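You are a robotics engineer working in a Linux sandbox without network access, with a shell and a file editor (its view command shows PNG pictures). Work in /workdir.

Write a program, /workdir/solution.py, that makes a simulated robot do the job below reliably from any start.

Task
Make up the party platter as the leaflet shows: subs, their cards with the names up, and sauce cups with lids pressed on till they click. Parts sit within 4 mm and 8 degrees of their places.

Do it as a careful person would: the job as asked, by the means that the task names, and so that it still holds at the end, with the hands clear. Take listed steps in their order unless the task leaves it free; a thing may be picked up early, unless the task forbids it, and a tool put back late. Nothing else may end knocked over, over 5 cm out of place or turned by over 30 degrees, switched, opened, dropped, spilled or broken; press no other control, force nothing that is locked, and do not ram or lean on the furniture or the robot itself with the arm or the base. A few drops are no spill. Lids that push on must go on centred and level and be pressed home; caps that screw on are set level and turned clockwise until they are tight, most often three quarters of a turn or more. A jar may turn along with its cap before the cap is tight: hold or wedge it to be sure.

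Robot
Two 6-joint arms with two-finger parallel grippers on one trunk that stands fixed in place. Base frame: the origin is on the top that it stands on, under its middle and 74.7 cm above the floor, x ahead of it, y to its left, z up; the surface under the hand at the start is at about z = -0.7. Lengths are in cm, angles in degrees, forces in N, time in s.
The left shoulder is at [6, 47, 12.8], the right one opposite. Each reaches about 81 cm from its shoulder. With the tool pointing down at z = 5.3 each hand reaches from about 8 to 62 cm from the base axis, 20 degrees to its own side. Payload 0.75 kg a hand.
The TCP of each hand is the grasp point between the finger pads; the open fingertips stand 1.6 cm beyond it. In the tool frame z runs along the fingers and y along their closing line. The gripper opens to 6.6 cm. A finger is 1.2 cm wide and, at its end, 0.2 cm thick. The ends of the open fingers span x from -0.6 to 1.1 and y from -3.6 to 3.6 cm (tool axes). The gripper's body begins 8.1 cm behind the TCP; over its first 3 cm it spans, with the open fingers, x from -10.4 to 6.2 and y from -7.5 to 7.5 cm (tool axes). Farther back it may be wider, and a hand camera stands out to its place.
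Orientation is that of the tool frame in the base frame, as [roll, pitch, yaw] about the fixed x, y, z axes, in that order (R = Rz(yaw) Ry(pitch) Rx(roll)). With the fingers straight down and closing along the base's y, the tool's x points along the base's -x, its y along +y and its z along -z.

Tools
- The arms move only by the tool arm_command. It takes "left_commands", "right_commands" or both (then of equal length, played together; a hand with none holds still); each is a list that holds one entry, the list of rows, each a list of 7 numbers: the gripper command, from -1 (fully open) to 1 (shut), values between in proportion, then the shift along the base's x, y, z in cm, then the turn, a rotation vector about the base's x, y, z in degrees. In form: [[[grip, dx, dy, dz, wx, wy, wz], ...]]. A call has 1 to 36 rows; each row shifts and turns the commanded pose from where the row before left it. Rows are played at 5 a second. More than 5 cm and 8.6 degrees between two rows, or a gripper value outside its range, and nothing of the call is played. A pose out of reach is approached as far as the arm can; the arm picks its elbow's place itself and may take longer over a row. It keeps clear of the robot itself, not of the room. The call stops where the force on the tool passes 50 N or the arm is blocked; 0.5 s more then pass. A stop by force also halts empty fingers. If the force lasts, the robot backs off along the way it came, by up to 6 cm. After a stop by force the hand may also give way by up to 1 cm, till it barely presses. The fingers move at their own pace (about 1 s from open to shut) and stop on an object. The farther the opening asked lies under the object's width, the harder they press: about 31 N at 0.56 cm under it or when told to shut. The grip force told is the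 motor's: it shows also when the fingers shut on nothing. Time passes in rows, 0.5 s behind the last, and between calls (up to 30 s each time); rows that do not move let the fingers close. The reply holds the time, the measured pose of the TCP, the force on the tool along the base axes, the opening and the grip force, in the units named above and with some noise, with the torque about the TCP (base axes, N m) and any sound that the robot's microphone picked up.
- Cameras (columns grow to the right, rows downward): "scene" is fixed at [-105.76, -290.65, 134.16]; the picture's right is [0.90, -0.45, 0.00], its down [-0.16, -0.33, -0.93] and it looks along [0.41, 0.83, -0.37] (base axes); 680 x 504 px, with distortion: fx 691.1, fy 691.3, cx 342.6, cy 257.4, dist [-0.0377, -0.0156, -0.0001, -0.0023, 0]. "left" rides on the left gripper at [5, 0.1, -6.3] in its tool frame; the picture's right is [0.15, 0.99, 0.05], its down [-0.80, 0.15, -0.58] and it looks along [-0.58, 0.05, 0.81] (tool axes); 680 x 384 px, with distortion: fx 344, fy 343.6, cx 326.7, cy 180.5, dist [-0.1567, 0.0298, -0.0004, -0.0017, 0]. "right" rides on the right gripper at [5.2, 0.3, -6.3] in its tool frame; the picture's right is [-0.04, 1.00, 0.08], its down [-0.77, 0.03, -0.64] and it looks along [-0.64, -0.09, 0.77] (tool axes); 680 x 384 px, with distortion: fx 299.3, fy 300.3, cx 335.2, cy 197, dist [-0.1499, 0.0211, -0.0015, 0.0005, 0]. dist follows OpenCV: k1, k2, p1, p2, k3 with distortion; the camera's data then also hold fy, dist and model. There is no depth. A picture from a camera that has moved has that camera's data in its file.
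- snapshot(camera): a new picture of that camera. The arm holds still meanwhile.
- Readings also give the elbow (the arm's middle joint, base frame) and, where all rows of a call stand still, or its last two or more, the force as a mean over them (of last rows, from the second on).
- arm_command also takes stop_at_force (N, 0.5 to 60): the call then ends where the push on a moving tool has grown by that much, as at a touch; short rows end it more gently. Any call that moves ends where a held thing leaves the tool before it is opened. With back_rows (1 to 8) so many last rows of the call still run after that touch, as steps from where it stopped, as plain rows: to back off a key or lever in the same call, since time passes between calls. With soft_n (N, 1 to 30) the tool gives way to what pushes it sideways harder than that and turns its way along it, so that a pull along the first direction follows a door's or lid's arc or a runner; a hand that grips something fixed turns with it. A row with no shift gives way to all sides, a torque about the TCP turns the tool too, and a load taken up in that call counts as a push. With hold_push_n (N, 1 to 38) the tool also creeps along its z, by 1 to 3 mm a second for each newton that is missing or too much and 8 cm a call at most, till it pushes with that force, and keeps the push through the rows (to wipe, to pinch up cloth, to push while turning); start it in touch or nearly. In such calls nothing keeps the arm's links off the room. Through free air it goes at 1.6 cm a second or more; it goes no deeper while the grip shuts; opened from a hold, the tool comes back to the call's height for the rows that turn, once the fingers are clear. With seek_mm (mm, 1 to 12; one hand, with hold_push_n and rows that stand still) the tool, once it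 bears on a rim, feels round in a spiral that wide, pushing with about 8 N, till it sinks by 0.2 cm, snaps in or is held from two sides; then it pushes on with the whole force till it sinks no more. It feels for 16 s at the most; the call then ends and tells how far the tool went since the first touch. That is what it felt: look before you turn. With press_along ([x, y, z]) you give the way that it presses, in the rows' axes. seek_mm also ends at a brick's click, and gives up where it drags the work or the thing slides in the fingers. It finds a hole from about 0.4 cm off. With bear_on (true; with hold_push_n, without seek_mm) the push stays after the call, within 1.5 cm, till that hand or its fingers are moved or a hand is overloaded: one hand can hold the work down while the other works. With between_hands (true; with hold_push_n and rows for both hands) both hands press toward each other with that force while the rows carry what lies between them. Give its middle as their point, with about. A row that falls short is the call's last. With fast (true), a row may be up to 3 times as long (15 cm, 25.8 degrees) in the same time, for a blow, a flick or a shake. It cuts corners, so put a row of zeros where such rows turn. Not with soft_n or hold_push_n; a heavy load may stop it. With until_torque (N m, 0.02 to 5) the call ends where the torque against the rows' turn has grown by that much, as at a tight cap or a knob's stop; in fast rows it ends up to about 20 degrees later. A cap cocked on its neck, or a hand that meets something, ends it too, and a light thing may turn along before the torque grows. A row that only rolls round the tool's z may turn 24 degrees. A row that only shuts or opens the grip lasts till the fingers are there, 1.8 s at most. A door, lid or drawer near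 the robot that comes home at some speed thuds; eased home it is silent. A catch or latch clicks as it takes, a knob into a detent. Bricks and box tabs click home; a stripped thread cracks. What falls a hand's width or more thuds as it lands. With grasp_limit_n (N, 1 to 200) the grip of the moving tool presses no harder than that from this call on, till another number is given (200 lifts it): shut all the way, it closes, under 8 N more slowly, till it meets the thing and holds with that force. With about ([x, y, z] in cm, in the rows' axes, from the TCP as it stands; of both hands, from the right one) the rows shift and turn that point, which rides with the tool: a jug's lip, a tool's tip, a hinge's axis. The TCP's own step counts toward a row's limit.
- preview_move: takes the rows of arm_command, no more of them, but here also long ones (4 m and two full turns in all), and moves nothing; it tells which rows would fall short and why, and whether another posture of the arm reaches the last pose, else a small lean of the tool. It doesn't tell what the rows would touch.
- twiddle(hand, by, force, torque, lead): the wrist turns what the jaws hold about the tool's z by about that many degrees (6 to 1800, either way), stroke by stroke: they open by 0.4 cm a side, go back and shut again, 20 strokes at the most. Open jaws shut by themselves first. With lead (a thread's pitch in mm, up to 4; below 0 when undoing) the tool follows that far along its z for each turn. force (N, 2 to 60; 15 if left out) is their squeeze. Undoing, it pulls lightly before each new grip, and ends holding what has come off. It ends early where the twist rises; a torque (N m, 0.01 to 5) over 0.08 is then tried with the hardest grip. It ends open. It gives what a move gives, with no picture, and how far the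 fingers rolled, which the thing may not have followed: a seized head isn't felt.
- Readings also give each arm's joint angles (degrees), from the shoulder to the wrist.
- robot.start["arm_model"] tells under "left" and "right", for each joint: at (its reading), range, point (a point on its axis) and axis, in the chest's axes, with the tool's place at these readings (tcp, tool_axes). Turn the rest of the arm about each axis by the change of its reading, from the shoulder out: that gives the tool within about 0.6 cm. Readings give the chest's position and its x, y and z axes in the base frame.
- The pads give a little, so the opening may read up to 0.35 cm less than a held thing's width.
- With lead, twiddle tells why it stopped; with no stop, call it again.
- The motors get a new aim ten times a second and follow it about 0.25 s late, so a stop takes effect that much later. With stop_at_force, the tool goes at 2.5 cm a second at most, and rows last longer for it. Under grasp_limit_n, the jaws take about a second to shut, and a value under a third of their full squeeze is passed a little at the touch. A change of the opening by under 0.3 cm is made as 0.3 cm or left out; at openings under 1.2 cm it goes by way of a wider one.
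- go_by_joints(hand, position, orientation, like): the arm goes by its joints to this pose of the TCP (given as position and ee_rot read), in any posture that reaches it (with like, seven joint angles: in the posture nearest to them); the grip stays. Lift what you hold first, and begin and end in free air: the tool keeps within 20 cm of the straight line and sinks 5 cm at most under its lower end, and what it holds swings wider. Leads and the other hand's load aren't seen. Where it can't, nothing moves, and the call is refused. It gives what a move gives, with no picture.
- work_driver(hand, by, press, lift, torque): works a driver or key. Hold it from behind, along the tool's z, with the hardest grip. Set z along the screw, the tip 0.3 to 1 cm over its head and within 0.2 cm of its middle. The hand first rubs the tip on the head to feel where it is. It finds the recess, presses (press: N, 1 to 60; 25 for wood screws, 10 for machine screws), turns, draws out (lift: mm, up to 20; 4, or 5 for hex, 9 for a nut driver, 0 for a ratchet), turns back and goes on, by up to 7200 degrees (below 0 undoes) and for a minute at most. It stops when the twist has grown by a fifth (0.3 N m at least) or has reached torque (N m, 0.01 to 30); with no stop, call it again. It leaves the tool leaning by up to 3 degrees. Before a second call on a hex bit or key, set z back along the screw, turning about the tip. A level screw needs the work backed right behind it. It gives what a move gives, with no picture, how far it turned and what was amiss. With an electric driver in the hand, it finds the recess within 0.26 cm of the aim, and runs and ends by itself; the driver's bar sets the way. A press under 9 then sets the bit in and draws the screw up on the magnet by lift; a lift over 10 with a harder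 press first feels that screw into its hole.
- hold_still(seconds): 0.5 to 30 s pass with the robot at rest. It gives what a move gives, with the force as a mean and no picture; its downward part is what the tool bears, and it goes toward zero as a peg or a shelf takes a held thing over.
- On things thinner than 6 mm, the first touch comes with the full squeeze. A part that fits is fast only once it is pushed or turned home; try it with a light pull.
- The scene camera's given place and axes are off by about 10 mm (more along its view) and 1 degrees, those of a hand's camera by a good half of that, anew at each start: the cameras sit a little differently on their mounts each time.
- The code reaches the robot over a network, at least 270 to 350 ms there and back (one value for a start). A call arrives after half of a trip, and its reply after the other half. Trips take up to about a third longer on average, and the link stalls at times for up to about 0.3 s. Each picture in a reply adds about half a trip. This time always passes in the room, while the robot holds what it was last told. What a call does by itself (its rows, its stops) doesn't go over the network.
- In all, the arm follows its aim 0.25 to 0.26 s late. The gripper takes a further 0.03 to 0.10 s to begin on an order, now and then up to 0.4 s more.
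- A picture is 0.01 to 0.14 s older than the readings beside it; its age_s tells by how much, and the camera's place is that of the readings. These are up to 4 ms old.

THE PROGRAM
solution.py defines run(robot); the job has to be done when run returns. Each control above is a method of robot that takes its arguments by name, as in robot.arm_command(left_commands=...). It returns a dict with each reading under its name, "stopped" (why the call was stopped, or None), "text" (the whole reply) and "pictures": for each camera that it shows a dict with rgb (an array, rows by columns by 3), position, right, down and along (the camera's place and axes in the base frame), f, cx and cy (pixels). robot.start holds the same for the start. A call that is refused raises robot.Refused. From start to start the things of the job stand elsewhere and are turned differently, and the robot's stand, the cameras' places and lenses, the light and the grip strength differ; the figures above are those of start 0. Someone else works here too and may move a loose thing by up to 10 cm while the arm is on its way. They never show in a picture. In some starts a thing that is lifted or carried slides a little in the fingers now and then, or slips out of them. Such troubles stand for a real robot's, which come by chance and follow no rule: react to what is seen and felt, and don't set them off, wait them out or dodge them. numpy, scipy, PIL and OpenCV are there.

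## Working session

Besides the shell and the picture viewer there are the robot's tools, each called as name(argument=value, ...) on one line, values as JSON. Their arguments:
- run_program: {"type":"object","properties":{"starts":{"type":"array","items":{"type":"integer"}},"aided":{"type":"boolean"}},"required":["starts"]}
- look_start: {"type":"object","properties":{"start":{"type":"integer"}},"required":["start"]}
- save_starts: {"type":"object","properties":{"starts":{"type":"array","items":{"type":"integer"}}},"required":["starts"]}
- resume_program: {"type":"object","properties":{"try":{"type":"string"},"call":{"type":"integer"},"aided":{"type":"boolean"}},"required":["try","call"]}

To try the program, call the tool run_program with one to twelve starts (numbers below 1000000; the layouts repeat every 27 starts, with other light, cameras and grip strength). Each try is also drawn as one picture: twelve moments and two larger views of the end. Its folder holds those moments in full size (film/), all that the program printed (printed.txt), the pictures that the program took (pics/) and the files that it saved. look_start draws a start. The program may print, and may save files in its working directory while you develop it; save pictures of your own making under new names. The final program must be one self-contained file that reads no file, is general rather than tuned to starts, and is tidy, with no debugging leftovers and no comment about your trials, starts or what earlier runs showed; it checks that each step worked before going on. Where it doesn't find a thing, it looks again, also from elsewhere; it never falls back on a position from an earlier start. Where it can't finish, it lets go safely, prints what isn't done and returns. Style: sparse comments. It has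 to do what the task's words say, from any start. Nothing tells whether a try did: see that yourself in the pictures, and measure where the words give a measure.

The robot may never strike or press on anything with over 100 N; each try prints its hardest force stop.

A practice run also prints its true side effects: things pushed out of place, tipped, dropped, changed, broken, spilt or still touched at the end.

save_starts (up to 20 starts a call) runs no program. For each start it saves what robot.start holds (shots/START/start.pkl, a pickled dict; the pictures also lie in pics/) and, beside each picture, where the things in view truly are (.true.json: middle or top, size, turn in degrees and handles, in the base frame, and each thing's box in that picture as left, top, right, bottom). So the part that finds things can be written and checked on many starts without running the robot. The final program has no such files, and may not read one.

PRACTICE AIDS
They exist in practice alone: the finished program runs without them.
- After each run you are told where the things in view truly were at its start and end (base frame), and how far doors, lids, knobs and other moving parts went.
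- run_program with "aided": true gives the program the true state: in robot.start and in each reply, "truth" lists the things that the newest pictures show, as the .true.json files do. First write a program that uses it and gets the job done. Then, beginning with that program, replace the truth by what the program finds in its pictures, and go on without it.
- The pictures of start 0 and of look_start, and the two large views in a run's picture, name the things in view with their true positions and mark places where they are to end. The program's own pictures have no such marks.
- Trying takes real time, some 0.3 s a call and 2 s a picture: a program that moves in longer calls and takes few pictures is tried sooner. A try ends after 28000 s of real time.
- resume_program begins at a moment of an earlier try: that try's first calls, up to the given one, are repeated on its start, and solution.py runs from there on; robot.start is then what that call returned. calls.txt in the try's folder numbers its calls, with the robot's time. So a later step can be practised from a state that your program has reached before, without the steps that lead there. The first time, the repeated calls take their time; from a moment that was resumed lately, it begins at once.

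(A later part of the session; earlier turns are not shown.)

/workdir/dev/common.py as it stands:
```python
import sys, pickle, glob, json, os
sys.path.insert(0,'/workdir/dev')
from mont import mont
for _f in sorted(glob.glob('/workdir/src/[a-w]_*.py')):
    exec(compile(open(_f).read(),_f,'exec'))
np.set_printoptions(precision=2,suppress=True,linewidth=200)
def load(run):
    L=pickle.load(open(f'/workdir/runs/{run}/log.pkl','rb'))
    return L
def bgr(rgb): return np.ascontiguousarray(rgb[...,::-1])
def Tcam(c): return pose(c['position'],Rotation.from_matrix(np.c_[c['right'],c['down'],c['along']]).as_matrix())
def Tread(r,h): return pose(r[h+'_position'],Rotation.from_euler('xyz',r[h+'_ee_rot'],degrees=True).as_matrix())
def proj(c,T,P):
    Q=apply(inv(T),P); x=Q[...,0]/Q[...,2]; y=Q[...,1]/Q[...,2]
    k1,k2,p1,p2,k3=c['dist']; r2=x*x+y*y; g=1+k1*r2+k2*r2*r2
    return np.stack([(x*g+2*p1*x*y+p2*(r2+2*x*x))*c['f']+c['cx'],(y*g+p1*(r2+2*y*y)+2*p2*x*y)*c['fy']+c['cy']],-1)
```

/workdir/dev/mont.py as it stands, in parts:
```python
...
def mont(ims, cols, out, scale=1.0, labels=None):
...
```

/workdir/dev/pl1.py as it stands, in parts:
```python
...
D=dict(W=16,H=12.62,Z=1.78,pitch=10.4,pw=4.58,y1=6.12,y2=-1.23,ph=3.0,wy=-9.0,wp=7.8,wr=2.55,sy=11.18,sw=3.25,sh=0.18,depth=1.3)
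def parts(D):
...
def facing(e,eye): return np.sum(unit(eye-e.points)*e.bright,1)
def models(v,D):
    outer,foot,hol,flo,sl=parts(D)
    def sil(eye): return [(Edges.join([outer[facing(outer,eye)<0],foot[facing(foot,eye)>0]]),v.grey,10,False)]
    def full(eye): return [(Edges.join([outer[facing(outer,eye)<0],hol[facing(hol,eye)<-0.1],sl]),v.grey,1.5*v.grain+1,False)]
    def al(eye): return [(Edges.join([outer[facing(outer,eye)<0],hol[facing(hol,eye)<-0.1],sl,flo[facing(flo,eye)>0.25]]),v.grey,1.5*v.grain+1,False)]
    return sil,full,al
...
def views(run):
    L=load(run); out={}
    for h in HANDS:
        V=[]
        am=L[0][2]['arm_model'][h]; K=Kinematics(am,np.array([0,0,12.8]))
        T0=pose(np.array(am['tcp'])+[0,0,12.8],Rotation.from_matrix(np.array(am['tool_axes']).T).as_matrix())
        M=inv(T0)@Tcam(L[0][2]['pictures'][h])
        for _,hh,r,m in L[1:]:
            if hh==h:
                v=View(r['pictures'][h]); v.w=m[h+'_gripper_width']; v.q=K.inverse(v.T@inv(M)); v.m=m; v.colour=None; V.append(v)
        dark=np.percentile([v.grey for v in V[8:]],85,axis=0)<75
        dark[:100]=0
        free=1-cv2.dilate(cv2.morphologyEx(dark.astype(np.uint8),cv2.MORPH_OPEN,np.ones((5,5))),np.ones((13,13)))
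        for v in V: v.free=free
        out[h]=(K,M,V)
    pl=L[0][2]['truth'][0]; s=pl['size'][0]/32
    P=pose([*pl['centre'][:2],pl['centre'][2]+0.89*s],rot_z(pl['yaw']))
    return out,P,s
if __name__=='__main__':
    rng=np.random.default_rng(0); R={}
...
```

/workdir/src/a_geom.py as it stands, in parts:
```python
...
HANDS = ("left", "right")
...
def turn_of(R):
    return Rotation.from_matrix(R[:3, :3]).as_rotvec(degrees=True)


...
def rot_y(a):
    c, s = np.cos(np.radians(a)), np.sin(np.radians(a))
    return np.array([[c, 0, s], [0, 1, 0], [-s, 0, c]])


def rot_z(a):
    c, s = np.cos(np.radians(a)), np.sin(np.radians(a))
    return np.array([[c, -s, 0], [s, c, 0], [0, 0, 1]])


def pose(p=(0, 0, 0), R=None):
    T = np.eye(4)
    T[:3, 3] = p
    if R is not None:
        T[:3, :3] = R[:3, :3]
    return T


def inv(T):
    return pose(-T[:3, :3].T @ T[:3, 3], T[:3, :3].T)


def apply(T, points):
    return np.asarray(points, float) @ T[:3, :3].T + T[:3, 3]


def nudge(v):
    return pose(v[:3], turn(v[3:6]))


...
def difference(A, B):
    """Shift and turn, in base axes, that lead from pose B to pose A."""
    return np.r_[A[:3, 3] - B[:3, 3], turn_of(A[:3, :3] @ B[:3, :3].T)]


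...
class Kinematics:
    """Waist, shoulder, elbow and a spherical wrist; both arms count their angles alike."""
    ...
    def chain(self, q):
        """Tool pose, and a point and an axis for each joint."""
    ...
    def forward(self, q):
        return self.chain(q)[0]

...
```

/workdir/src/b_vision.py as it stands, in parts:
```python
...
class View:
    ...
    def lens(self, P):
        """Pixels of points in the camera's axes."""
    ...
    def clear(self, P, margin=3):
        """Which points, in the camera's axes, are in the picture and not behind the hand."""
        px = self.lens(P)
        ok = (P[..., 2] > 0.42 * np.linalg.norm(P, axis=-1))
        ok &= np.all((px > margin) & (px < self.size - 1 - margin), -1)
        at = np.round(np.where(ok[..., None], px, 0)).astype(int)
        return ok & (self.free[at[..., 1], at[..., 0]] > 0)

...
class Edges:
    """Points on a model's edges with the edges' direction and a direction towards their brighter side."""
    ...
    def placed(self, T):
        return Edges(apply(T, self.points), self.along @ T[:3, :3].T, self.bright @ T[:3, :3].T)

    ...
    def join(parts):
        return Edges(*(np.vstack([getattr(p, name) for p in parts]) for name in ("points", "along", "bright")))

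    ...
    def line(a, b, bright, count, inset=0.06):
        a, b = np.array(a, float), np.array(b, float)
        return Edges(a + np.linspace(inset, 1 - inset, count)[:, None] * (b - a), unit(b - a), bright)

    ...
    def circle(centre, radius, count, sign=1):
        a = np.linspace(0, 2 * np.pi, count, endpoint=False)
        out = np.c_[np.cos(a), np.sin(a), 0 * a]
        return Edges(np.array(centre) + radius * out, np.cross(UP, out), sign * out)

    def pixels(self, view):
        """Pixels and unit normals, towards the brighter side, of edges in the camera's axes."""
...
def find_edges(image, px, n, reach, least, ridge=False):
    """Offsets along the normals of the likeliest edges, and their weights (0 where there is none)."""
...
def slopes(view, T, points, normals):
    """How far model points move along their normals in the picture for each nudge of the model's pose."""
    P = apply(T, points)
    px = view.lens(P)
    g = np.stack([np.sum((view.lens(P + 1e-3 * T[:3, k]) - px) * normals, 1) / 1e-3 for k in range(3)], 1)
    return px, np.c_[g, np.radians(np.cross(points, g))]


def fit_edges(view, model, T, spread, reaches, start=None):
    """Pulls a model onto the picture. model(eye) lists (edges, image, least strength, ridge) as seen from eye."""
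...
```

View /tmp/m.png

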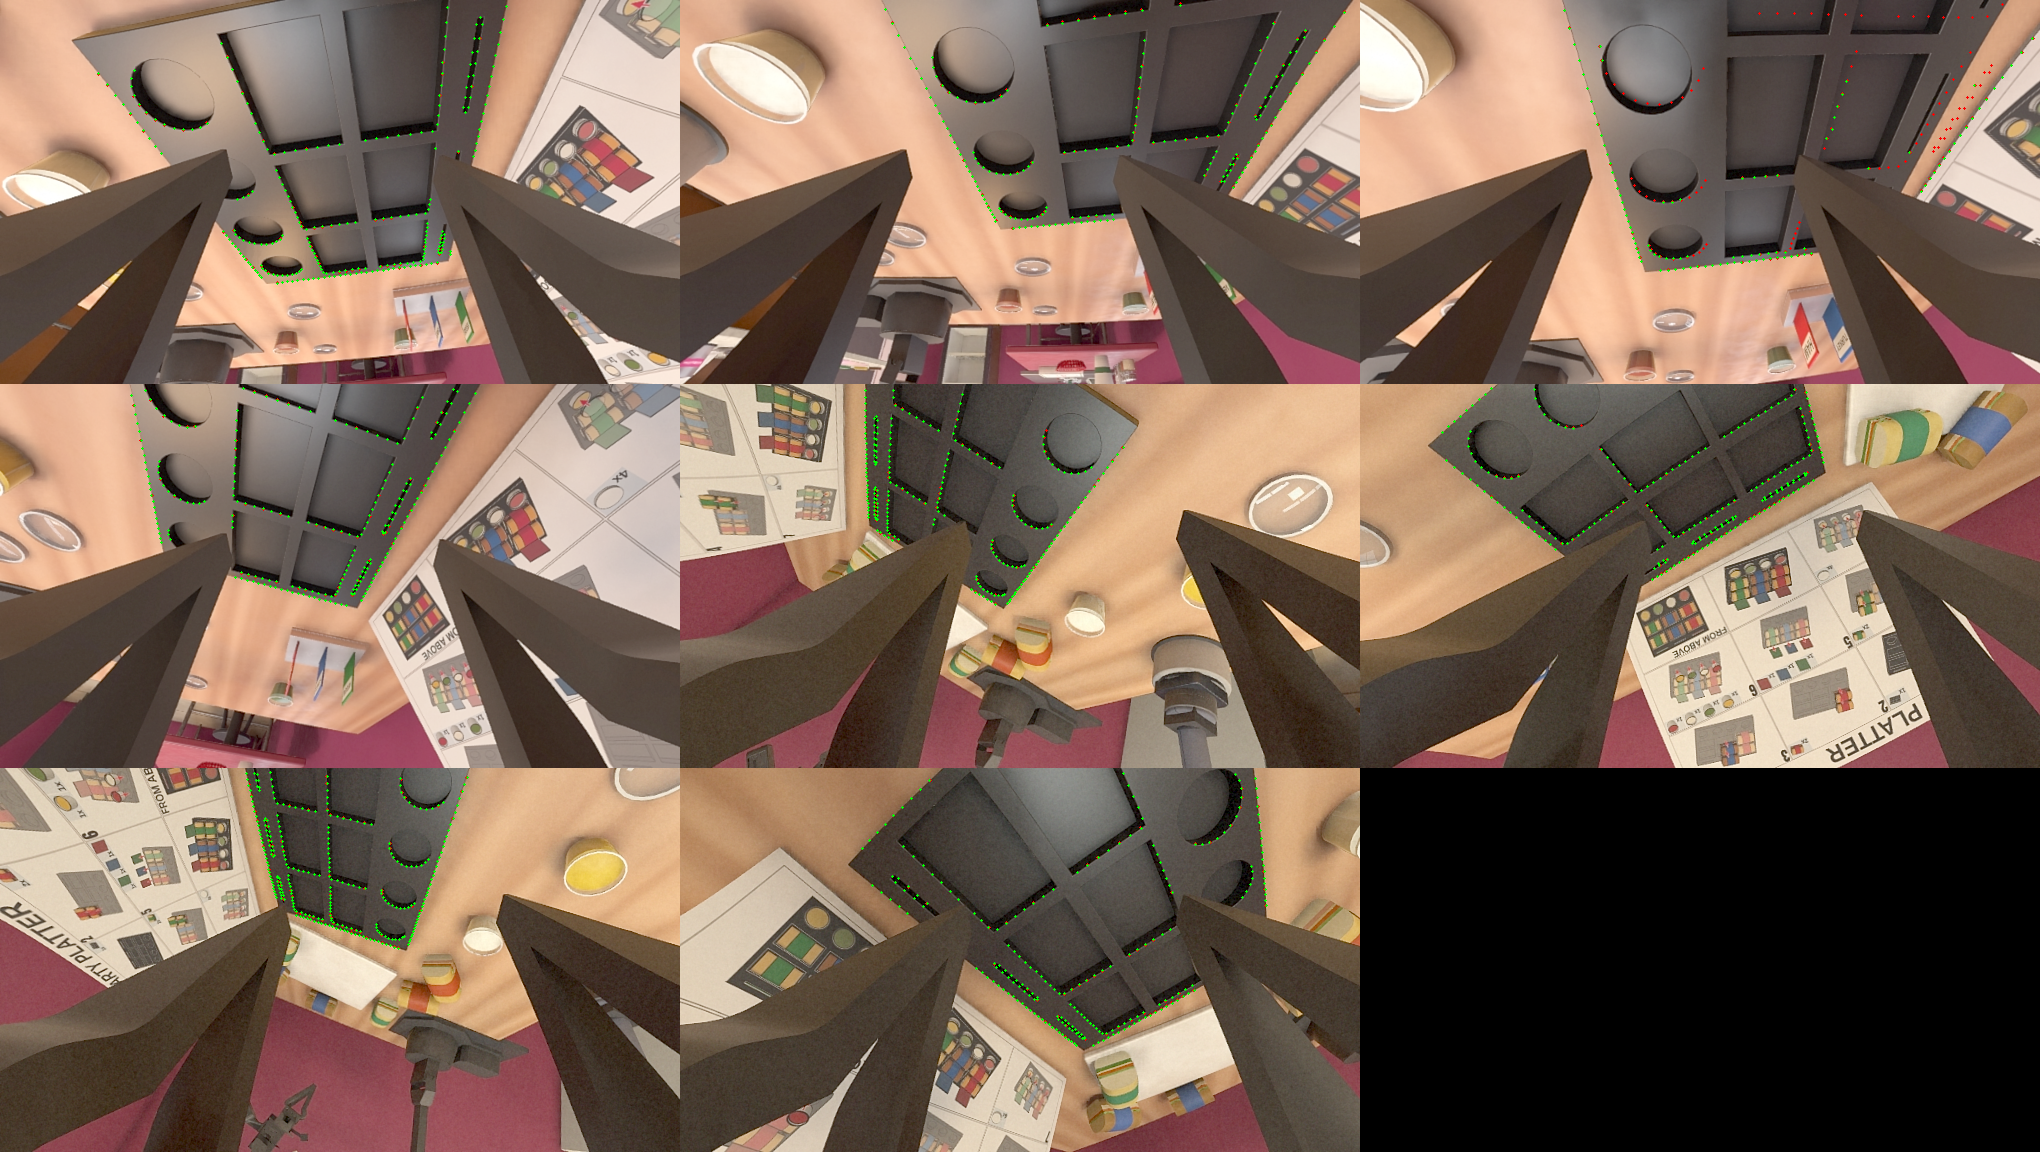

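```bash
cd /workdir && cat > dev/pl2.py <<'E'
from pl1 import *
R=pickle.load(open('/tmp/fits.pkl','rb'))
def loads(K,q):
    T,pts,ax=K.chain(q)
    ms=[(1,(pts[1]+pts[2])/2,0.8),(2,(pts[2]+pts[3])/2,0.75),(5,apply(T,[0,0,-12]),0.8)]
    tau=np.zeros(6)
    for j in range(6):
        for last,c,m in ms:
            if j<=last: tau[j]+=ax[j]@np.cross(c-pts[j],[0,0,-9.81*m])/100
    return tau
OUT={}; keys=[k for k in D if k not in('W','Z')]; Hs=np.zeros((len(keys),)*2); gs=np.zeros(len(keys))
for st in (0,3,5,10,13,24):
    out,P,s=views(f'006_start{st}')
    H1=np.zeros((len(keys),)*2); g1=np.zeros(len(keys))
    for h in HANDS:
        K,M,V=out[h]
        F=[x for x in R[st,h][3] if x[4]>150 and x[5]>0.93]
        def pred(p,q): return K.forward(q+p[:6]+p[12:18]*loads(K,q))@M@nudge(p[6:12])
        def res(p):
            r=[]
            for i,q,T,I,*_ in F:
                T=T.copy(); T[:3,3]*=s
                r.append(difference(P@inv(T),pred(p,q))/np.array([.1,.1,.1,.3,.3,.3]))
            return np.r_[np.ravel(r),p/np.r_[[2]*6,[.4]*3,[.5]*3,[.3]*6]]
        sol=least_squares(res,np.zeros(18),loss='soft_l1'); p=sol.x
        G=[]
        for i,v in enumerate(V):
            if i<8: continue
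            sil,full,al=models(v,D)
            T=inv(pred(p,v.q))@P; T[:3,3]/=s
            f=fit_edges(v,full,T,[1,1,1,2,2,2],(16,10,6,4,3,3))
            if f.share<0.9:
                f=fit_edges(v,sil,T,[1,1,1,2,2,2],(25,15,8)); f=fit_edges(v,full,T,[1,1,1,2,2,2],(16,10,6,4,3,3),f.T)
            if f.share>0.9 and f.hits>100:
                G.append((i,v.q,f.T,f.information,f.hits,f.share,v.m[h+'_ft_force'],V[i-1].q))
                # dims
                def pts(D_):
                    o,ft,hol,flo,sl=parts(D_); return Edges.join([o,hol,sl,flo])
                eye=inv(f.T)[:3,3]; o,ft,hol,flo,sl=parts(D)
                keep=np.r_[facing(o,eye)<0,facing(hol,eye)<-0.2,np.ones(len(sl),bool),facing(flo,eye)>0.3]
                e=pts(D); keep&=v.clear(apply(f.T,e.points))&(np.linalg.norm(e.points-eye,axis=1)<32); e=e[keep]
                if len(e)<100: continue
                px,n=e.placed(f.T).pixels(v); off,w=find_edges(v.grey,px,n,3,1.5*v.grain+1)
                _,J=slopes(v,f.T,e.points,n)
                Jd=np.array([np.sum((v.lens(apply(f.T,pts({**D,k:D[k]+0.001}).points[keep]))-px)*n,1)/0.001 for k in keys]).T
                w=w/(1+off**2)
                A=J.T@(J*w[:,None]); B=J.T@(Jd*w[:,None]); Ai=np.linalg.inv(A+1e-3*np.eye(6))
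                H1+=Jd.T@(Jd*w[:,None])-B.T@Ai@B; g1+=Jd.T@(w*off)-B.T@Ai@(J.T@(w*off))
        OUT[st,h]=(P,s,M,G)
        F=G; sol=least_squares(res,p,loss='soft_l1'); p=sol.x
        print(st,h,len(G),p[:6],p[6:12],p[12:],'rms',(sol.fun[:-18].reshape(-1,6)*np.array([.1,.1,.1,.3,.3,.3])).std(0))
    print({k:round(float(D[k]+d),3) for k,d in zip(keys,np.linalg.solve(H1,g1))})
pickle.dump(OUT,open('/workdir/dev/fits2.pkl','wb'))
E
cd dev && time python3 pl2.py
```

```text
0 left 29 [-0.31  0.88 -0.84  2.04  1.67  3.22] [-0.05 -0.06  0.11  0.03 -0.13  0.05] [-0.   -0.04 -0.03  0.02  0.06  0.  ] rms [0.12 0.14 0.12 0.25 0.2  0.09]
0 right 16 [ 0.55 -0.71  1.47 -0.63 -2.51  1.98] [-0.02  0.26  0.97 -0.16 -0.02  0.12] [-0.    0.06 -0.16  0.01  0.03  0.  ] rms [0.13 0.08 0.1  0.2  0.17 0.15]
{'H': 12.627, 'pitch': 10.325, 'pw': 4.58, 'y1': 6.092, 'y2': -1.261, 'ph': 3.008, 'wy': -8.944, 'wp': 7.793, 'wr': 2.577, 'sy': 11.17, 'sw': 3.251, 'sh': 0.172, 'depth': 1.26}
3 left 29 [-0.24  0.25  0.22  1.31 -0.01 -0.31] [-0.65 -0.2  -0.12  0.   -0.26 -0.12] [-0.   -0.03  0.02 -0.16 -0.05  0.  ] rms [0.07 0.08 0.06 0.14 0.1  0.06]
3 right 28 [-1.63  0.65 -0.25  2.13  2.19 -3.25] [-0.03 -0.15  0.74  0.21  0.34  0.03] [ 0.   -0.06 -0.07 -0.07 -0.03  0.  ] rms [0.14 0.19 0.1  0.32 0.28 0.13]
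{'H': 12.64, 'pitch': 10.316, 'pw': 4.593, 'y1': 6.098, 'y2': -1.27, 'ph': 3.01, 'wy': -8.962, 'wp': 7.784, 'wr': 2.582, 'sy': 11.161, 'sw': 3.267, 'sh': 0.196, 'depth': 1.279}
5 left 29 [ 0.98  0.14  0.24 -1.74  1.1  -0.84] [ 0.2  -0.13 -0.22 -0.23 -0.65 -0.86] [-0.   -0.03 -0.12 -0.01 -0.    0.  ] rms [0.17 0.13 0.12 0.2  0.21 0.15]
5 right 25 [-1.89 -0.92  1.06  5.66 -1.1  -2.62] [ 0.17 -0.02  0.56  0.03  0.33  0.04] [-0.   -0.03 -0.06  0.15 -0.02  0.  ] rms [0.22 0.2  0.19 0.23 0.27 0.21]
{'H': 12.618, 'pitch': 10.318, 'pw': 4.582, 'y1': 6.093, 'y2': -1.259, 'ph': 3.004, 'wy': -8.939, 'wp': 7.789, 'wr': 2.575, 'sy': 11.161, 'sw': 3.246, 'sh': 0.173, 'depth': 1.262}
10 left 28 [-1.18 -0.36  0.54  2.73 -1.83 -1.04] [ 0.48 -0.07  0.35 -0.01 -0.09 -0.2 ] [ 0.    0.03 -0.04  0.04 -0.07  0.  ] rms [0.07 0.07 0.07 0.16 0.12 0.07]
10 right 25 [-0.3  -0.92  0.67  1.5  -1.11  2.73] [-0.54  0.19  0.78 -0.54 -0.02  0.2 ] [ 0.    0.08 -0.07  0.08 -0.08  0.  ] rms [0.08 0.08 0.08 0.18 0.16 0.09]
{'H': 12.633, 'pitch': 10.321, 'pw': 4.587, 'y1': 6.094, 'y2': -1.268, 'ph': 3.007, 'wy': -8.953, 'wp': 7.789, 'wr': 2.582, 'sy': 11.17, 'sw': 3.249, 'sh': 0.176, 'depth': 1.278}
13 left 25 [ 0.2   0.86  0.38  0.47  0.85 -2.56] [ 0.25  0.83 -0.32  0.17 -0.08 -0.2 ] [ 0.   -0.04 -0.18 -0.28  0.09  0.  ] rms [0.14 0.11 0.07 0.09 0.16 0.06]
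13 right 30 [ 1.85 -0.75  1.01 -2.87 -2.44  4.62] [-0.28  0.12  0.95 -0.07  0.02  0.23] [ 0.    0.09 -0.12  0.19 -0.08  0.  ] rms [0.18 0.19 0.14 0.26 0.22 0.09]
{'H': 12.623, 'pitch': 10.32, 'pw': 4.581, 'y1': 6.08, 'y2': -1.266, 'ph': 3.007, 'wy': -8.946, 'wp': 7.789, 'wr': 2.576, 'sy': 11.166, 'sw': 3.247, 'sh': 0.168, 'depth': 1.248}
24 left 26 [-0.72 -1.11  0.74  1.21 -1.16 -0.63] [ 0.37 -0.   -0.78 -0.08  0.27  0.08] [ 0.    0.11 -0.07  0.04 -0.15  0.  ] rms [0.14 0.16 0.13 0.29 0.3  0.12]
24 right 28 [-0.68  1.07 -0.77  0.74  1.   -3.13] [ 0.29  0.64 -0.04 -0.24 -0.22 -0.39] [-0.   -0.06 -0.02 -0.42 -0.02  0.  ] rms [0.1  0.23 0.08 0.24 0.27 0.13]
{'H': 12.63, 'pitch': 10.321, 'pw': 4.577, 'y1': 6.098, 'y2': -1.264, 'ph': 2.993, 'wy': -8.946, 'wp': 7.796, 'wr': 2.564, 'sy': 11.177, 'sw': 3.24, 'sh': 0.17, 'depth': 1.219}
real	0m46.867s
user	0m46.684s
sys	0m0.480s
```

```bash
cd /workdir/dev && sed -i "s/^D=dict.*/D=dict(W=16,H=12.63,Z=1.78,pitch=10.32,pw=4.584,y1=6.093,y2=-1.265,ph=3.005,wy=-8.948,wp=7.79,wr=2.577,sy=11.167,sw=3.25,sh=0.172,depth=1.263)/" pl1.py && python3 pl2.py | grep "'H'" | head -2; python3 -c "import matplotlib; print(matplotlib.__version__)"; cat > pl3.py <<'E'
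from pl1 import *
R=pickle.load(open('fits2.pkl','rb'))
s0=pickle.load(open('../shots/0/start.pkl','rb'))
KK={h:Kinematics(s0['arm_model'][h],np.array([0,0,12.8])) for h in HANDS}
def loads(K,q):
    T,pts,ax=K.chain(q)
    ms=[(1,(pts[1]+pts[2])/2,0.8),(2,(pts[2]+pts[3])/2,0.75),(5,apply(T,[0,0,-12]),0.8)]
    tau=np.zeros(6)
    for j in range(6):
        for last,c,m in ms:
            if j<=last: tau[j]+=ax[j]@np.cross(c-pts[j],[0,0,-9.81*m])/100
    return tau
def plot(series,out,cols,w=330,h=170):
    ims=[]
    for name,x,y in series:
        im=np.full((h,w,3),255,np.uint8); x=np.array(x);y=np.array(y)
        x0,x1=x.min(),x.max()+1e-9; m=max(np.abs(y).max(),1e-3)
        cv2.line(im,(0,h//2),(w,h//2),(200,200,200)); X=lambda a:int(10+(a-x0)/(x1-x0)*(w-20)); cv2.line(im,(X(0),0),(X(0),h),(200,200,200))
        for a,b in zip(x,y): cv2.circle(im,(X(a),int(h/2-b/m*(h/2-15))),2,(200,0,0),-1)
        cv2.putText(im,f'{name} x[{x0:.2g},{x1:.3g}] y{m:.2f}',(2,10),0,0.38,(0,0,0)); cv2.rectangle(im,(0,0),(w-1,h-1),(0,0,0)); ims.append(im)
    mont(ims,cols,out)
if __name__=='__main__':
  S=[]
  for (st,h),(P,s,M,G) in R.items():
    K=KK[h]; G=[g for g in G if g[4]>140]
    Ls=[np.linalg.cholesky(g[3]/10+1e-6*np.eye(6)).T for g in G]
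    tau=np.array([loads(K,g[1]) for g in G])
    def res(p):
        r=[]; Pp=P@nudge([*p[12:15],0,0,p[15]]); ss=s+p[16]
        for k,(g,L) in enumerate(zip(G,Ls)):
            T=inv(K.forward(g[1]+p[:6]+p[17+6*k:23+6*k])@M@nudge(p[6:12]))@Pp; T[:3,3]/=ss
            d=inv(g[2])@T; r.append(L@np.r_[d[:3,3],np.degrees(cv2.Rodrigues(d[:3,:3])[0].ravel())])
        return np.r_[np.ravel(r),p/np.r_[[3]*6,[.5]*3,[.5]*3,[.03]*3,.3,0.001,[0.2]*(6*len(G))]]
    n=len(G); sp=np.zeros((6*n,17+6*n)); sp[:,:17]=1
    for k in range(n): sp[6*k:6*k+6,17+6*k:23+6*k]=1
    from scipy.optimize._numdiff import approx_derivative
    p=np.zeros(17+6*n); sp=np.vstack([sp,np.eye(len(p))])
    for it in range(5):
        J=approx_derivative(res,p,method='2-point',abs_step=1e-3,sparsity=sp).toarray(); p-=np.linalg.lstsq(J,res(p),rcond=None)[0]
    dq=p[17:].reshape(-1,6); Q=np.array([g[1] for g in G])
    print(st,h,p[:12],dq.std(0))
    if st in (0,5,13,24):
        for j in range(6): S.append((f'{st}{h[0]} dq{j}~q',Q[:,j],dq[:,j]))
  plot(S,'/tmp/m.png',6)
E
time python3 pl3.py
```

```text
{'H': 12.627, 'pitch': 10.32, 'pw': 4.581, 'y1': 6.09, 'y2': -1.263, 'ph': 3.009, 'wy': -8.942, 'wp': 7.79, 'wr': 2.581, 'sy': 11.17, 'sw': 3.253, 'sh': 0.171, 'depth': 1.259}
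{'H': 12.642, 'pitch': 10.313, 'pw': 4.593, 'y1': 6.095, 'y2': -1.273, 'ph': 3.011, 'wy': -8.96, 'wp': 7.784, 'wr': 2.585, 'sy': 11.162, 'sw': 3.266, 'sh': 0.195, 'depth': 1.277}
0 left [-0.42  0.57 -0.78  2.17  1.55  2.89 -0.16 -0.    0.1   0.11 -0.    0.11] [0.06 0.06 0.06 0.13 0.03 0.05]
0 right [ 0.63 -0.36  0.94 -0.68 -2.6   1.74 -0.05  0.29  0.98 -0.11 -0.01  0.07] [0.03 0.04 0.05 0.03 0.04 0.03]
3 left [-0.25  0.13  0.15  1.34  0.15 -0.31 -0.65 -0.19 -0.1   0.04 -0.25 -0.11] [0.04 0.05 0.04 0.03 0.04 0.03]
3 right [-1.46 -0.07 -0.26  2.18  2.25 -2.23  0.04 -0.15  0.89  0.34  0.13 -0.02] [0.03 0.06 0.03 0.04 0.04 0.02]
5 left [ 0.85 -0.17 -0.11 -1.66  1.04 -1.5   0.13 -0.15 -0.1  -0.12 -0.69 -0.65] [0.03 0.04 0.05 0.07 0.03 0.02]
5 right [-1.7  -1.21  0.72  5.5  -1.02 -2.05  0.24 -0.08  0.69  0.07  0.27  0.09] [0.08 0.11 0.1  0.11 0.08 0.11]
10 left [-1.24 -0.22  0.42  2.77 -1.88 -1.11  0.45 -0.06  0.46  0.08 -0.03 -0.1 ] [0.02 0.02 0.03 0.04 0.02 0.02]
10 right [-0.25 -0.52  0.51  1.48 -1.19  2.45 -0.57  0.15  0.89 -0.5  -0.05  0.13] [0.04 0.06 0.05 0.02 0.03 0.03]
13 left [ 0.17  0.47 -0.23  0.52  0.93 -2.94  0.1   0.81 -0.15  0.24  0.03 -0.07] [0.03 0.04 0.04 0.07 0.04 0.06]
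13 right [ 1.82 -0.17  0.59 -2.88 -2.58  3.92 -0.36  0.1   0.99 -0.05  0.06  0.24] [0.04 0.06 0.05 0.05 0.04 0.03]
24 left [-0.7  -0.26  0.4   1.25 -1.19 -0.09  0.37  0.01 -0.72 -0.04  0.23  0.13] [0.02 0.04 0.03 0.02 0.03 0.02]
24 right [-0.44  0.37 -0.28  0.47  0.72 -2.27  0.4   0.7  -0.02 -0.25 -0.27 -0.31] [0.03 0.03 0.04 0.06 0.05 0.06]Traceback (most recent call last):
  File "<string>", line 1, in <module>
    import matplotlib; print(matplotlib.__version__)
    ^^^^^^^^^^^^^^^^^
ModuleNotFoundError: No module named 'matplotlib'

real	0m3.164s
user	0m6.162s
sys	0m0.048s
```

View /tmp/m.png

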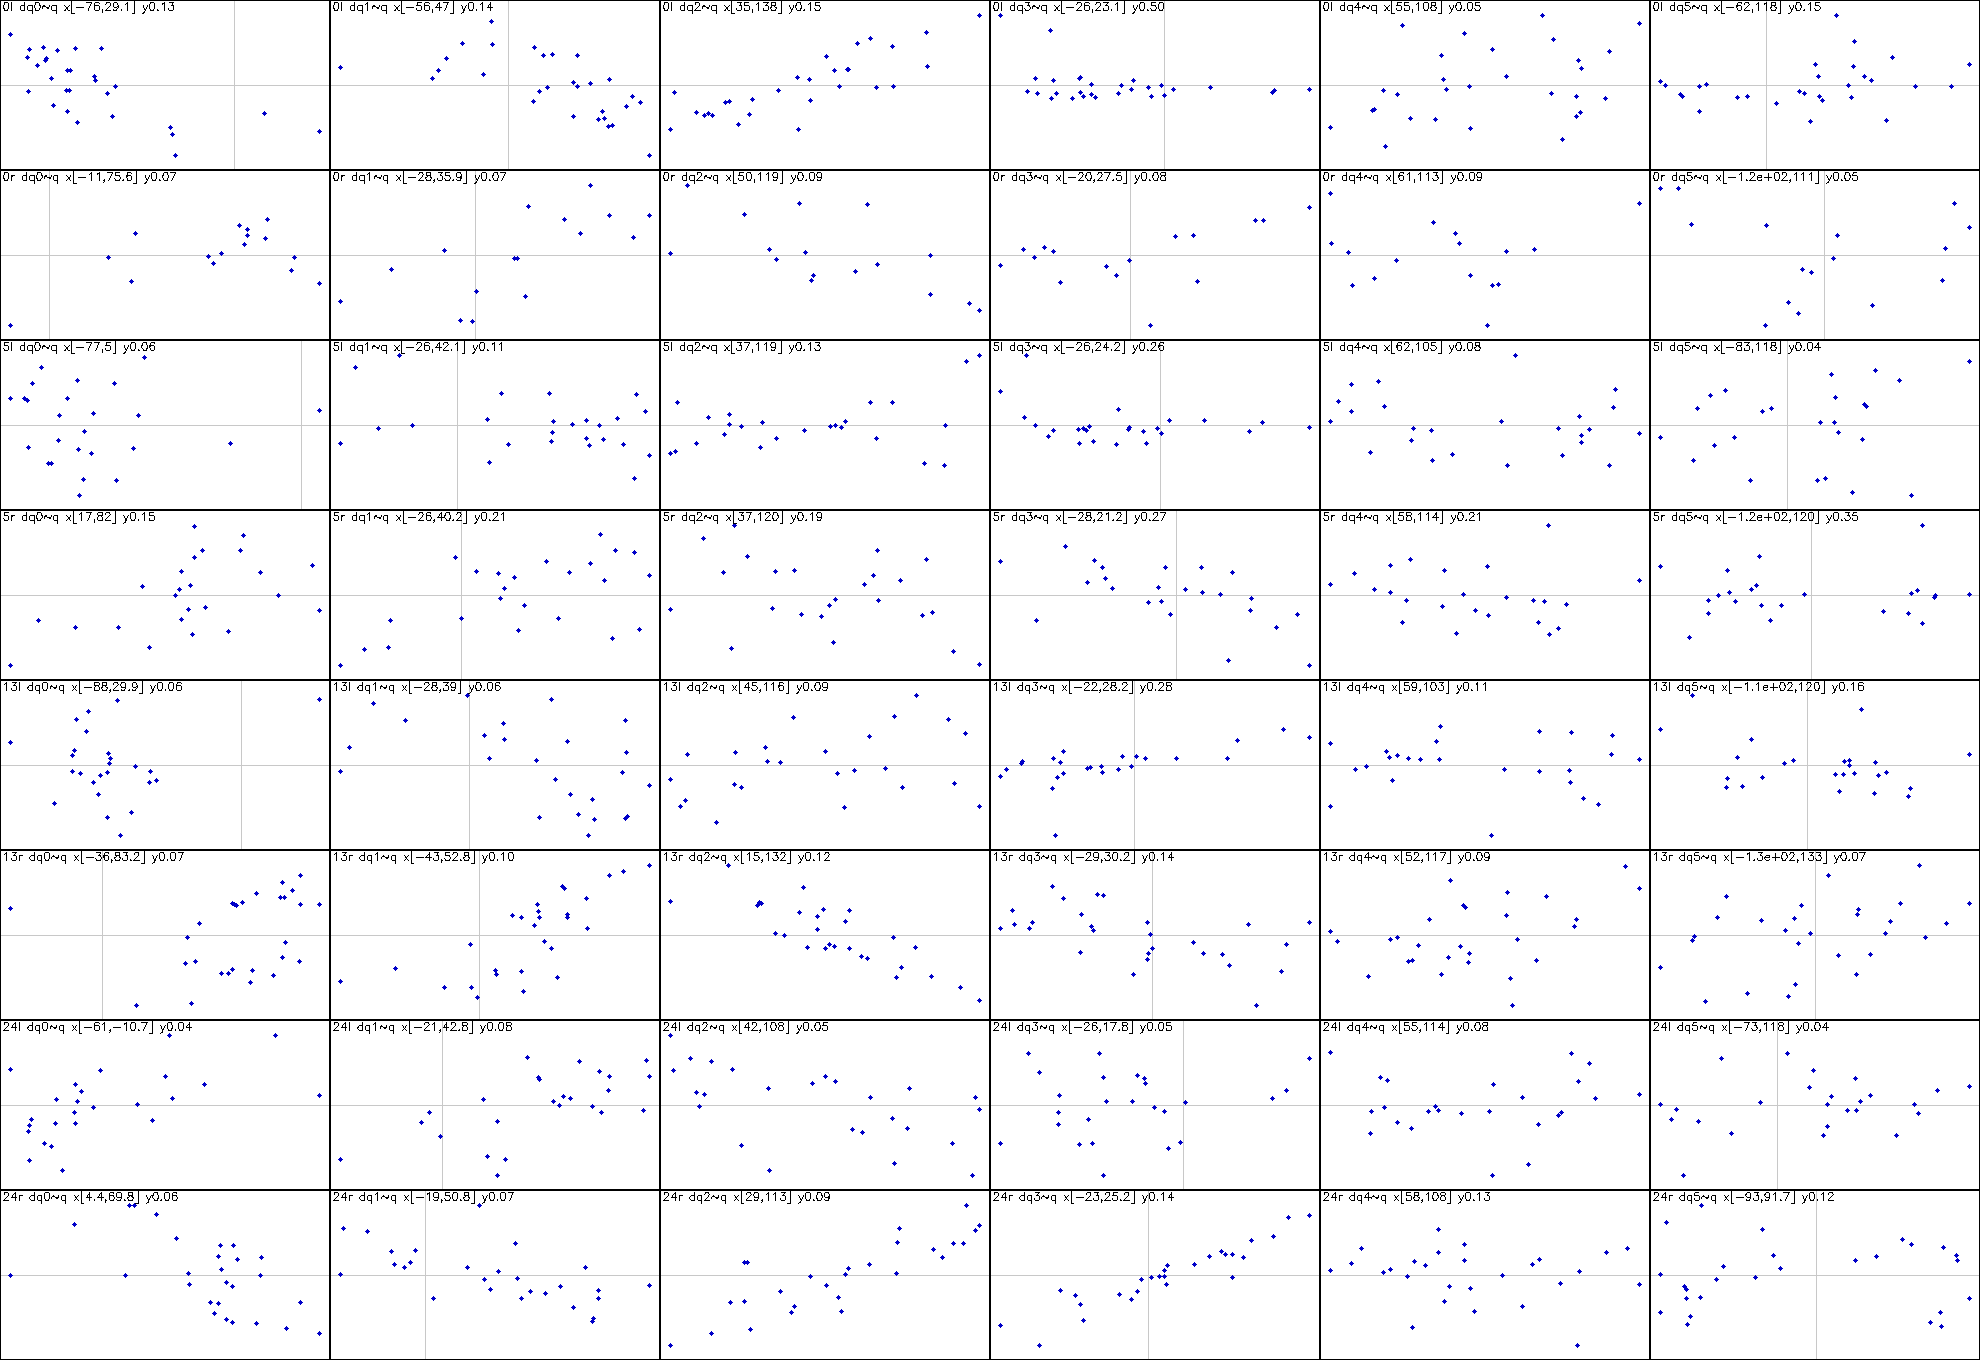

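```bash
cd /workdir/dev && export OMP_NUM_THREADS=1 && cat > pl4.py <<'E'
from pl3 import *
groups={'off':[3]*6,'mount':[.5]*6,'plat':[.03]*3+[.3],'scale':[.001],'len':[.3]*2,'gain':[.01]*6,'comp':[.2]*6,'back':[.1]*6,'gsign':[.1]*6,'base':[.3]*3+[.3]*2,'sin':[.3]*12,'twist':[.3]*18,'sin2':[.1]*12}
def fk(K,q,g):
    T=pose(K.shoulder)
    if 'base' in g: T=T@nudge([*g['base'],0])
    tw=g.get('twist'); ln=g.get('len',(0,0))
    T=T@pose(R=rot_z(q[0]))
    if tw is not None: T=T@nudge(tw[:6])
    T=T@pose(R=rot_y(q[1]+K.crank))@pose((0,0,K.upper+ln[0]),rot_y(q[2]-K.crank))
    if tw is not None: T=T@nudge(tw[6:12])
    T=T@pose((0,0,K.fore+ln[1]),rot_z(q[3])@rot_y(q[4]))
    if tw is not None: T=T@nudge(tw[12:])
    return T@pose((0,0,K.hand),rot_z(q[5]))
def study(extra,verbose=False):
  names=['off','mount','plat','scale']+extra; out=[]; E=[]
  for (st,h),(P,s,M,G) in R.items():
    K=KK[h]; G=[g for g in G if g[4]>140 and g[5]>0.95]
    Ls=[np.linalg.cholesky(g[3]/10+1e-6*np.eye(6)).T for g in G]
    tau=np.array([loads(K,g[1]) for g in G]); sig=np.concatenate([groups[n] for n in names]); cut=np.cumsum([len(groups[n]) for n in names])[:-1]
    def res(p,raw=False):
        g=dict(zip(names,np.split(p*sig,cut)))
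        r=[]; Pp=P@nudge([*g['plat'][:3],0,0,g['plat'][3]]); ss=s+g['scale'][0]; Mm=M@nudge(g['mount'])
        for k,(x,L) in enumerate(zip(G,Ls)):
            q=x[1]; dq=g['off']+g.get('gain',0)*(q-[0,10,80,0,85,0])+g.get('comp',0)*tau[k]+g.get('back',0)*np.sign(q-x[7])+g.get('gsign',0)*np.tanh(tau[k]/0.05)
            if 'sin' in g: dq=dq+g['sin'][:6]*np.sin(np.radians(q))+g['sin'][6:]*np.cos(np.radians(q))
            if 'sin2' in g: dq=dq+g['sin2'][:6]*np.sin(2*np.radians(q))+g['sin2'][6:]*np.cos(2*np.radians(q))
            T=inv(fk(K,q+dq,g)@Mm)@Pp; T[:3,3]/=ss
            d=inv(x[2])@T
            if raw:
                pt=np.array([0,-4,18.]); r.append(np.r_[apply(T@inv(x[2]),pt)-pt,turn_of(d)])
            else: r.append(L@np.r_[d[:3,3],np.degrees(cv2.Rodrigues(d[:3,:3])[0].ravel())])
        return (np.array(r),g) if raw else np.r_[np.ravel(r),p]
    sol=least_squares(res,np.zeros(len(sig)),method='lm',max_nfev=6*len(sig),diff_step=None)
    ev=2*sol.cost+np.linalg.slogdet(sol.jac.T@sol.jac)[1]
    out.append(ev); r,g=res(sol.x,True); E.append(r)
    if verbose: print(st,h,round(2*sol.cost),6*len(G),{k:np.round(g[k],3).tolist() for k in extra})
  print(extra,np.round(out),round(sum(out)),np.round(np.median(np.abs(np.vstack(E)),0)*1.48,3))
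if __name__=='__main__':
  for e in ([],['len'],['gain'],['comp'],['back'],['gsign'],['base'],['sin'],['twist']): study(e)
E
time python3 pl4.py
```

```text
[] [366. 158. 209. 267. 242. 646. 200. 241. 267. 286. 173. 248.] 3304 [0.04 0.04 0.04 0.18 0.13 0.06]
['len'] [288. 156. 173. 254. 251. 514. 199. 200. 231. 228. 167. 206.] 2866 [0.04 0.04 0.04 0.19 0.12 0.06]
['gain'] [276. 149. 207. 290. 264. 533. 212. 216. 247. 227. 182. 220.] 3023 [0.04 0.04 0.04 0.17 0.13 0.08]
['comp'] [294. 138. 208. 276. 241. 572. 196. 210. 252. 225. 166. 237.] 3016 [0.04 0.04 0.04 0.17 0.12 0.06]
['back'] [361. 156. 233. 284. 266. 629. 227. 260. 287. 290. 191. 263.] 3447 [0.04 0.04 0.04 0.17 0.13 0.06]
['gsign'] [351. 140. 215. 272. 246. 641. 203. 239. 264. 277. 175. 242.] 3265 [0.04 0.04 0.04 0.17 0.13 0.06]
['base'] [193. 140. 175. 190. 161. 192. 169. 167. 166. 186. 156. 168.] 2065 [0.02 0.02 0.03 0.06 0.06 0.04]
['sin'] [271. 145. 210. 290. 253. 515. 210. 214. 242. 225. 182. 219.] 2976 [0.04 0.04 0.04 0.17 0.13 0.08]
['twist'] [277. 151. 228. 237. 233. 453. 212. 210. 215. 239. 177. 229.] 2861 [0.03 0.03 0.04 0.14 0.09 0.05]
real	0m50.358s
user	0m50.318s
sys	0m0.032s
```

```bash
cd /workdir/dev && export OMP_NUM_THREADS=1 && cat > /tmp/t.py <<'E'
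from pl4 import *
groups['base']=[1]*3+[.5]*2
groups['off']=[1.5,.7,.7,3,2,3]
groups['comp']=[.05]*3+[.2]*3; groups['back']=[.03]*6; groups['gain']=[.003]*6; groups['len']=[.1]*2; groups['twist']=[.05]*18;groups['sin']=[.1]*12
study(['base'],True)
for e in (['len'],['gain'],['comp'],['back'],['gsign'],['twist']): study(['base']+e)
study(['base','comp','back','gsign'],True)
E
PYTHONPATH=. python3 /tmp/t.py
```

```text
Traceback (most recent call last):
  File "/tmp/t.py", line 1, in <module>
    from pl4 import *
  File "/workdir/dev/pl4.py", line 1, in <module>
    from pl3 import *
  File "/workdir/dev/pl3.py", line 1, in <module>
    from pl1 import *
  File "/workdir/dev/pl1.py", line 2, in <module>
    from common import *
  File "/workdir/dev/common.py", line 3, in <module>
    from mont import mont
  File "/workdir/dev/mont.py", line 1, in <module>
    import cv2, numpy as np, sys
ModuleNotFoundError: No module named 'cv2'
```

```bash
cd /workdir/dev && export OMP_NUM_THREADS=1 && cp /tmp/t.py t.py && python3 t.py
```

```text
0 left 62 156 {'base': [0.294, -0.284, -0.069, 0.37, 0.564]}
0 right 32 60 {'base': [-0.395, 0.064, 0.335, -0.044, 0.079]}
3 left 44 168 {'base': [0.178, -0.176, 0.018, 0.036, -0.012]}
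3 right 58 144 {'base': [0.816, -0.284, 0.047, 0.277, 0.21]}
5 left 34 150 {'base': [0.2, 0.139, 0.14, -0.014, 0.462]}
5 right 62 120 {'base': [-0.317, -0.443, 0.075, 0.395, 0.677]}
10 left 42 156 {'base': [-0.16, -0.046, 0.199, 0.303, 0.345]}
10 right 40 144 {'base': [-0.534, 0.014, 0.116, 0.201, 0.031]}
13 left 41 126 {'base': [0.464, 0.075, 0.222, -0.049, -0.377]}
13 right 58 156 {'base': [-0.868, 0.175, 0.244, -0.124, -0.026]}
24 left 34 132 {'base': [-0.702, -0.301, 0.218, 0.025, 0.042]}
24 right 37 162 {'base': [0.69, -0.225, 0.273, 0.27, -0.16]}
['base'] [191. 142. 175. 187. 160. 187. 169. 165. 164. 183. 153. 164.] 2042 [0.02 0.02 0.03 0.06 0.06 0.04]
['base', 'len'] [194. 142. 178. 184. 163. 188. 173. 165. 166. 185. 156. 163.] 2056 [0.02 0.02 0.03 0.06 0.06 0.04]
['base', 'gain'] [198. 140. 188. 196. 174. 193. 180. 173. 176. 192. 162. 174.] 2146 [0.02 0.02 0.03 0.06 0.05 0.04]
['base', 'comp'] [195. 143. 182. 190. 167. 191. 175. 171. 170. 184. 158. 171.] 2096 [0.02 0.02 0.03 0.06 0.06 0.04]
['base', 'back'] [201. 142. 190. 196. 175. 194. 185. 176. 179. 191. 165. 179.] 2173 [0.02 0.02 0.03 0.06 0.06 0.04]
['base', 'gsign'] [196. 142. 183. 195. 167. 195. 177. 173. 170. 190. 160. 172.] 2121 [0.02 0.02 0.03 0.06 0.06 0.04]
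['base', 'twist'] [196. 143. 182. 180. 166. 189. 171. 171. 168. 178. 156. 170.] 2069 [0.02 0.02 0.03 0.06 0.06 0.04]
0 left 53 156 {'base': [0.294, -0.247, -0.013, 0.299, 0.523], 'comp': [0.0, -0.01, -0.0, -0.054, 0.008, 0.0], 'back': [-0.008, 0.001, 0.003, -0.017, -0.002, 0.009], 'gsign': [0.0, -0.004, -0.01, 0.014, -0.004, 0.0]}
0 right 20 60 {'base': [-0.406, 0.068, 0.158, -0.033, 0.092], 'comp': [0.0, -0.013, 0.011, 0.011, 0.0, 0.0], 'back': [0.003, 0.023, 0.005, 0.0, 0.005, 0.007], 'gsign': [0.0, -0.002, 0.015, -0.029, -0.039, 0.0]}
3 left 41 168 {'base': [0.184, -0.184, 0.015, 0.046, -0.004], 'comp': [0.0, 0.006, -0.03, -0.073, -0.034, 0.0], 'back': [0.003, -0.009, -0.006, 0.004, -0.004, -0.0], 'gsign': [0.0, -0.006, 0.012, 0.012, 0.012, 0.0]}
3 right 45 144 {'base': [0.854, -0.254, -0.038, 0.256, 0.238], 'comp': [0.0, 0.012, -0.02, 0.015, -0.071, 0.0], 'back': [-0.006, -0.0, 0.005, 0.026, 0.001, -0.0], 'gsign': [0.0, -0.007, 0.0, 0.018, -0.003, 0.0]}
5 left 31 150 {'base': [0.184, 0.151, 0.14, 0.001, 0.466], 'comp': [0.0, -0.008, -0.006, 0.045, -0.07, 0.0], 'back': [-0.0, -0.002, -0.007, 0.0, -0.009, 0.012], 'gsign': [0.0, -0.004, -0.003, -0.022, 0.003, 0.0]}
5 right 52 120 {'base': [-0.316, -0.442, 0.041, 0.398, 0.652], 'comp': [0.0, -0.001, -0.041, -0.065, 0.067, 0.0], 'back': [0.006, 0.012, -0.005, 0.004, -0.006, -0.009], 'gsign': [0.0, -0.008, -0.006, 0.008, -0.005, 0.0]}
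10 left 38 156 {'base': [-0.126, -0.071, 0.126, 0.314, 0.338], 'comp': [0.0, 0.009, -0.001, -0.07, -0.074, 0.0], 'back': [0.001, -0.005, -0.001, 0.009, 0.0, 0.002], 'gsign': [0.0, -0.012, 0.009, 0.006, -0.01, 0.0]}
10 right 34 144 {'base': [-0.537, -0.009, 0.087, 0.102, 0.106], 'comp': [0.0, -0.004, -0.011, -0.168, -0.055, 0.0], 'back': [0.005, 0.008, 0.009, 0.009, -0.011, 0.01], 'gsign': [0.0, 0.002, 0.0, 0.004, -0.01, 0.0]}
13 left 37 126 {'base': [0.451, 0.091, 0.295, -0.083, -0.395], 'comp': [0.0, -0.004, 0.005, 0.05, -0.073, 0.0], 'back': [0.004, -0.005, 0.002, 0.003, 0.0, 0.011], 'gsign': [0.0, 0.011, 0.005, 0.007, 0.027, 0.0]}
13 right 45 156 {'base': [-0.807, 0.233, 0.135, -0.228, 0.059], 'comp': [0.0, 0.018, -0.006, -0.001, -0.124, 0.0], 'back': [0.004, -0.005, -0.011, 0.022, -0.008, -0.002], 'gsign': [0.0, -0.004, 0.007, -0.008, -0.005, 0.0]}
24 left 31 132 {'base': [-0.687, -0.323, 0.189, 0.047, 0.057], 'comp': [0.0, 0.007, 0.001, -0.026, 0.046, 0.0], 'back': [0.004, 0.007, 0.001, -0.006, 0.001, 0.002], 'gsign': [0.0, -0.002, 0.004, -0.0, -0.005, 0.0]}
24 right 34 162 {'base': [0.697, -0.228, 0.233, 0.219, -0.131], 'comp': [0.0, -0.001, -0.016, -0.062, -0.018, 0.0], 'back': [0.001, 0.006, 0.007, 0.003, -0.002, 0.006], 'gsign': [0.0, 0.004, 0.01, -0.005, -0.016, 0.0]}
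['base', 'comp', 'back', 'gsign'] [212. 148. 202. 204. 186. 205. 196. 187. 188. 198. 174. 192.] 2291 [0.02 0.02 0.03 0.06 0.06 0.04]
```

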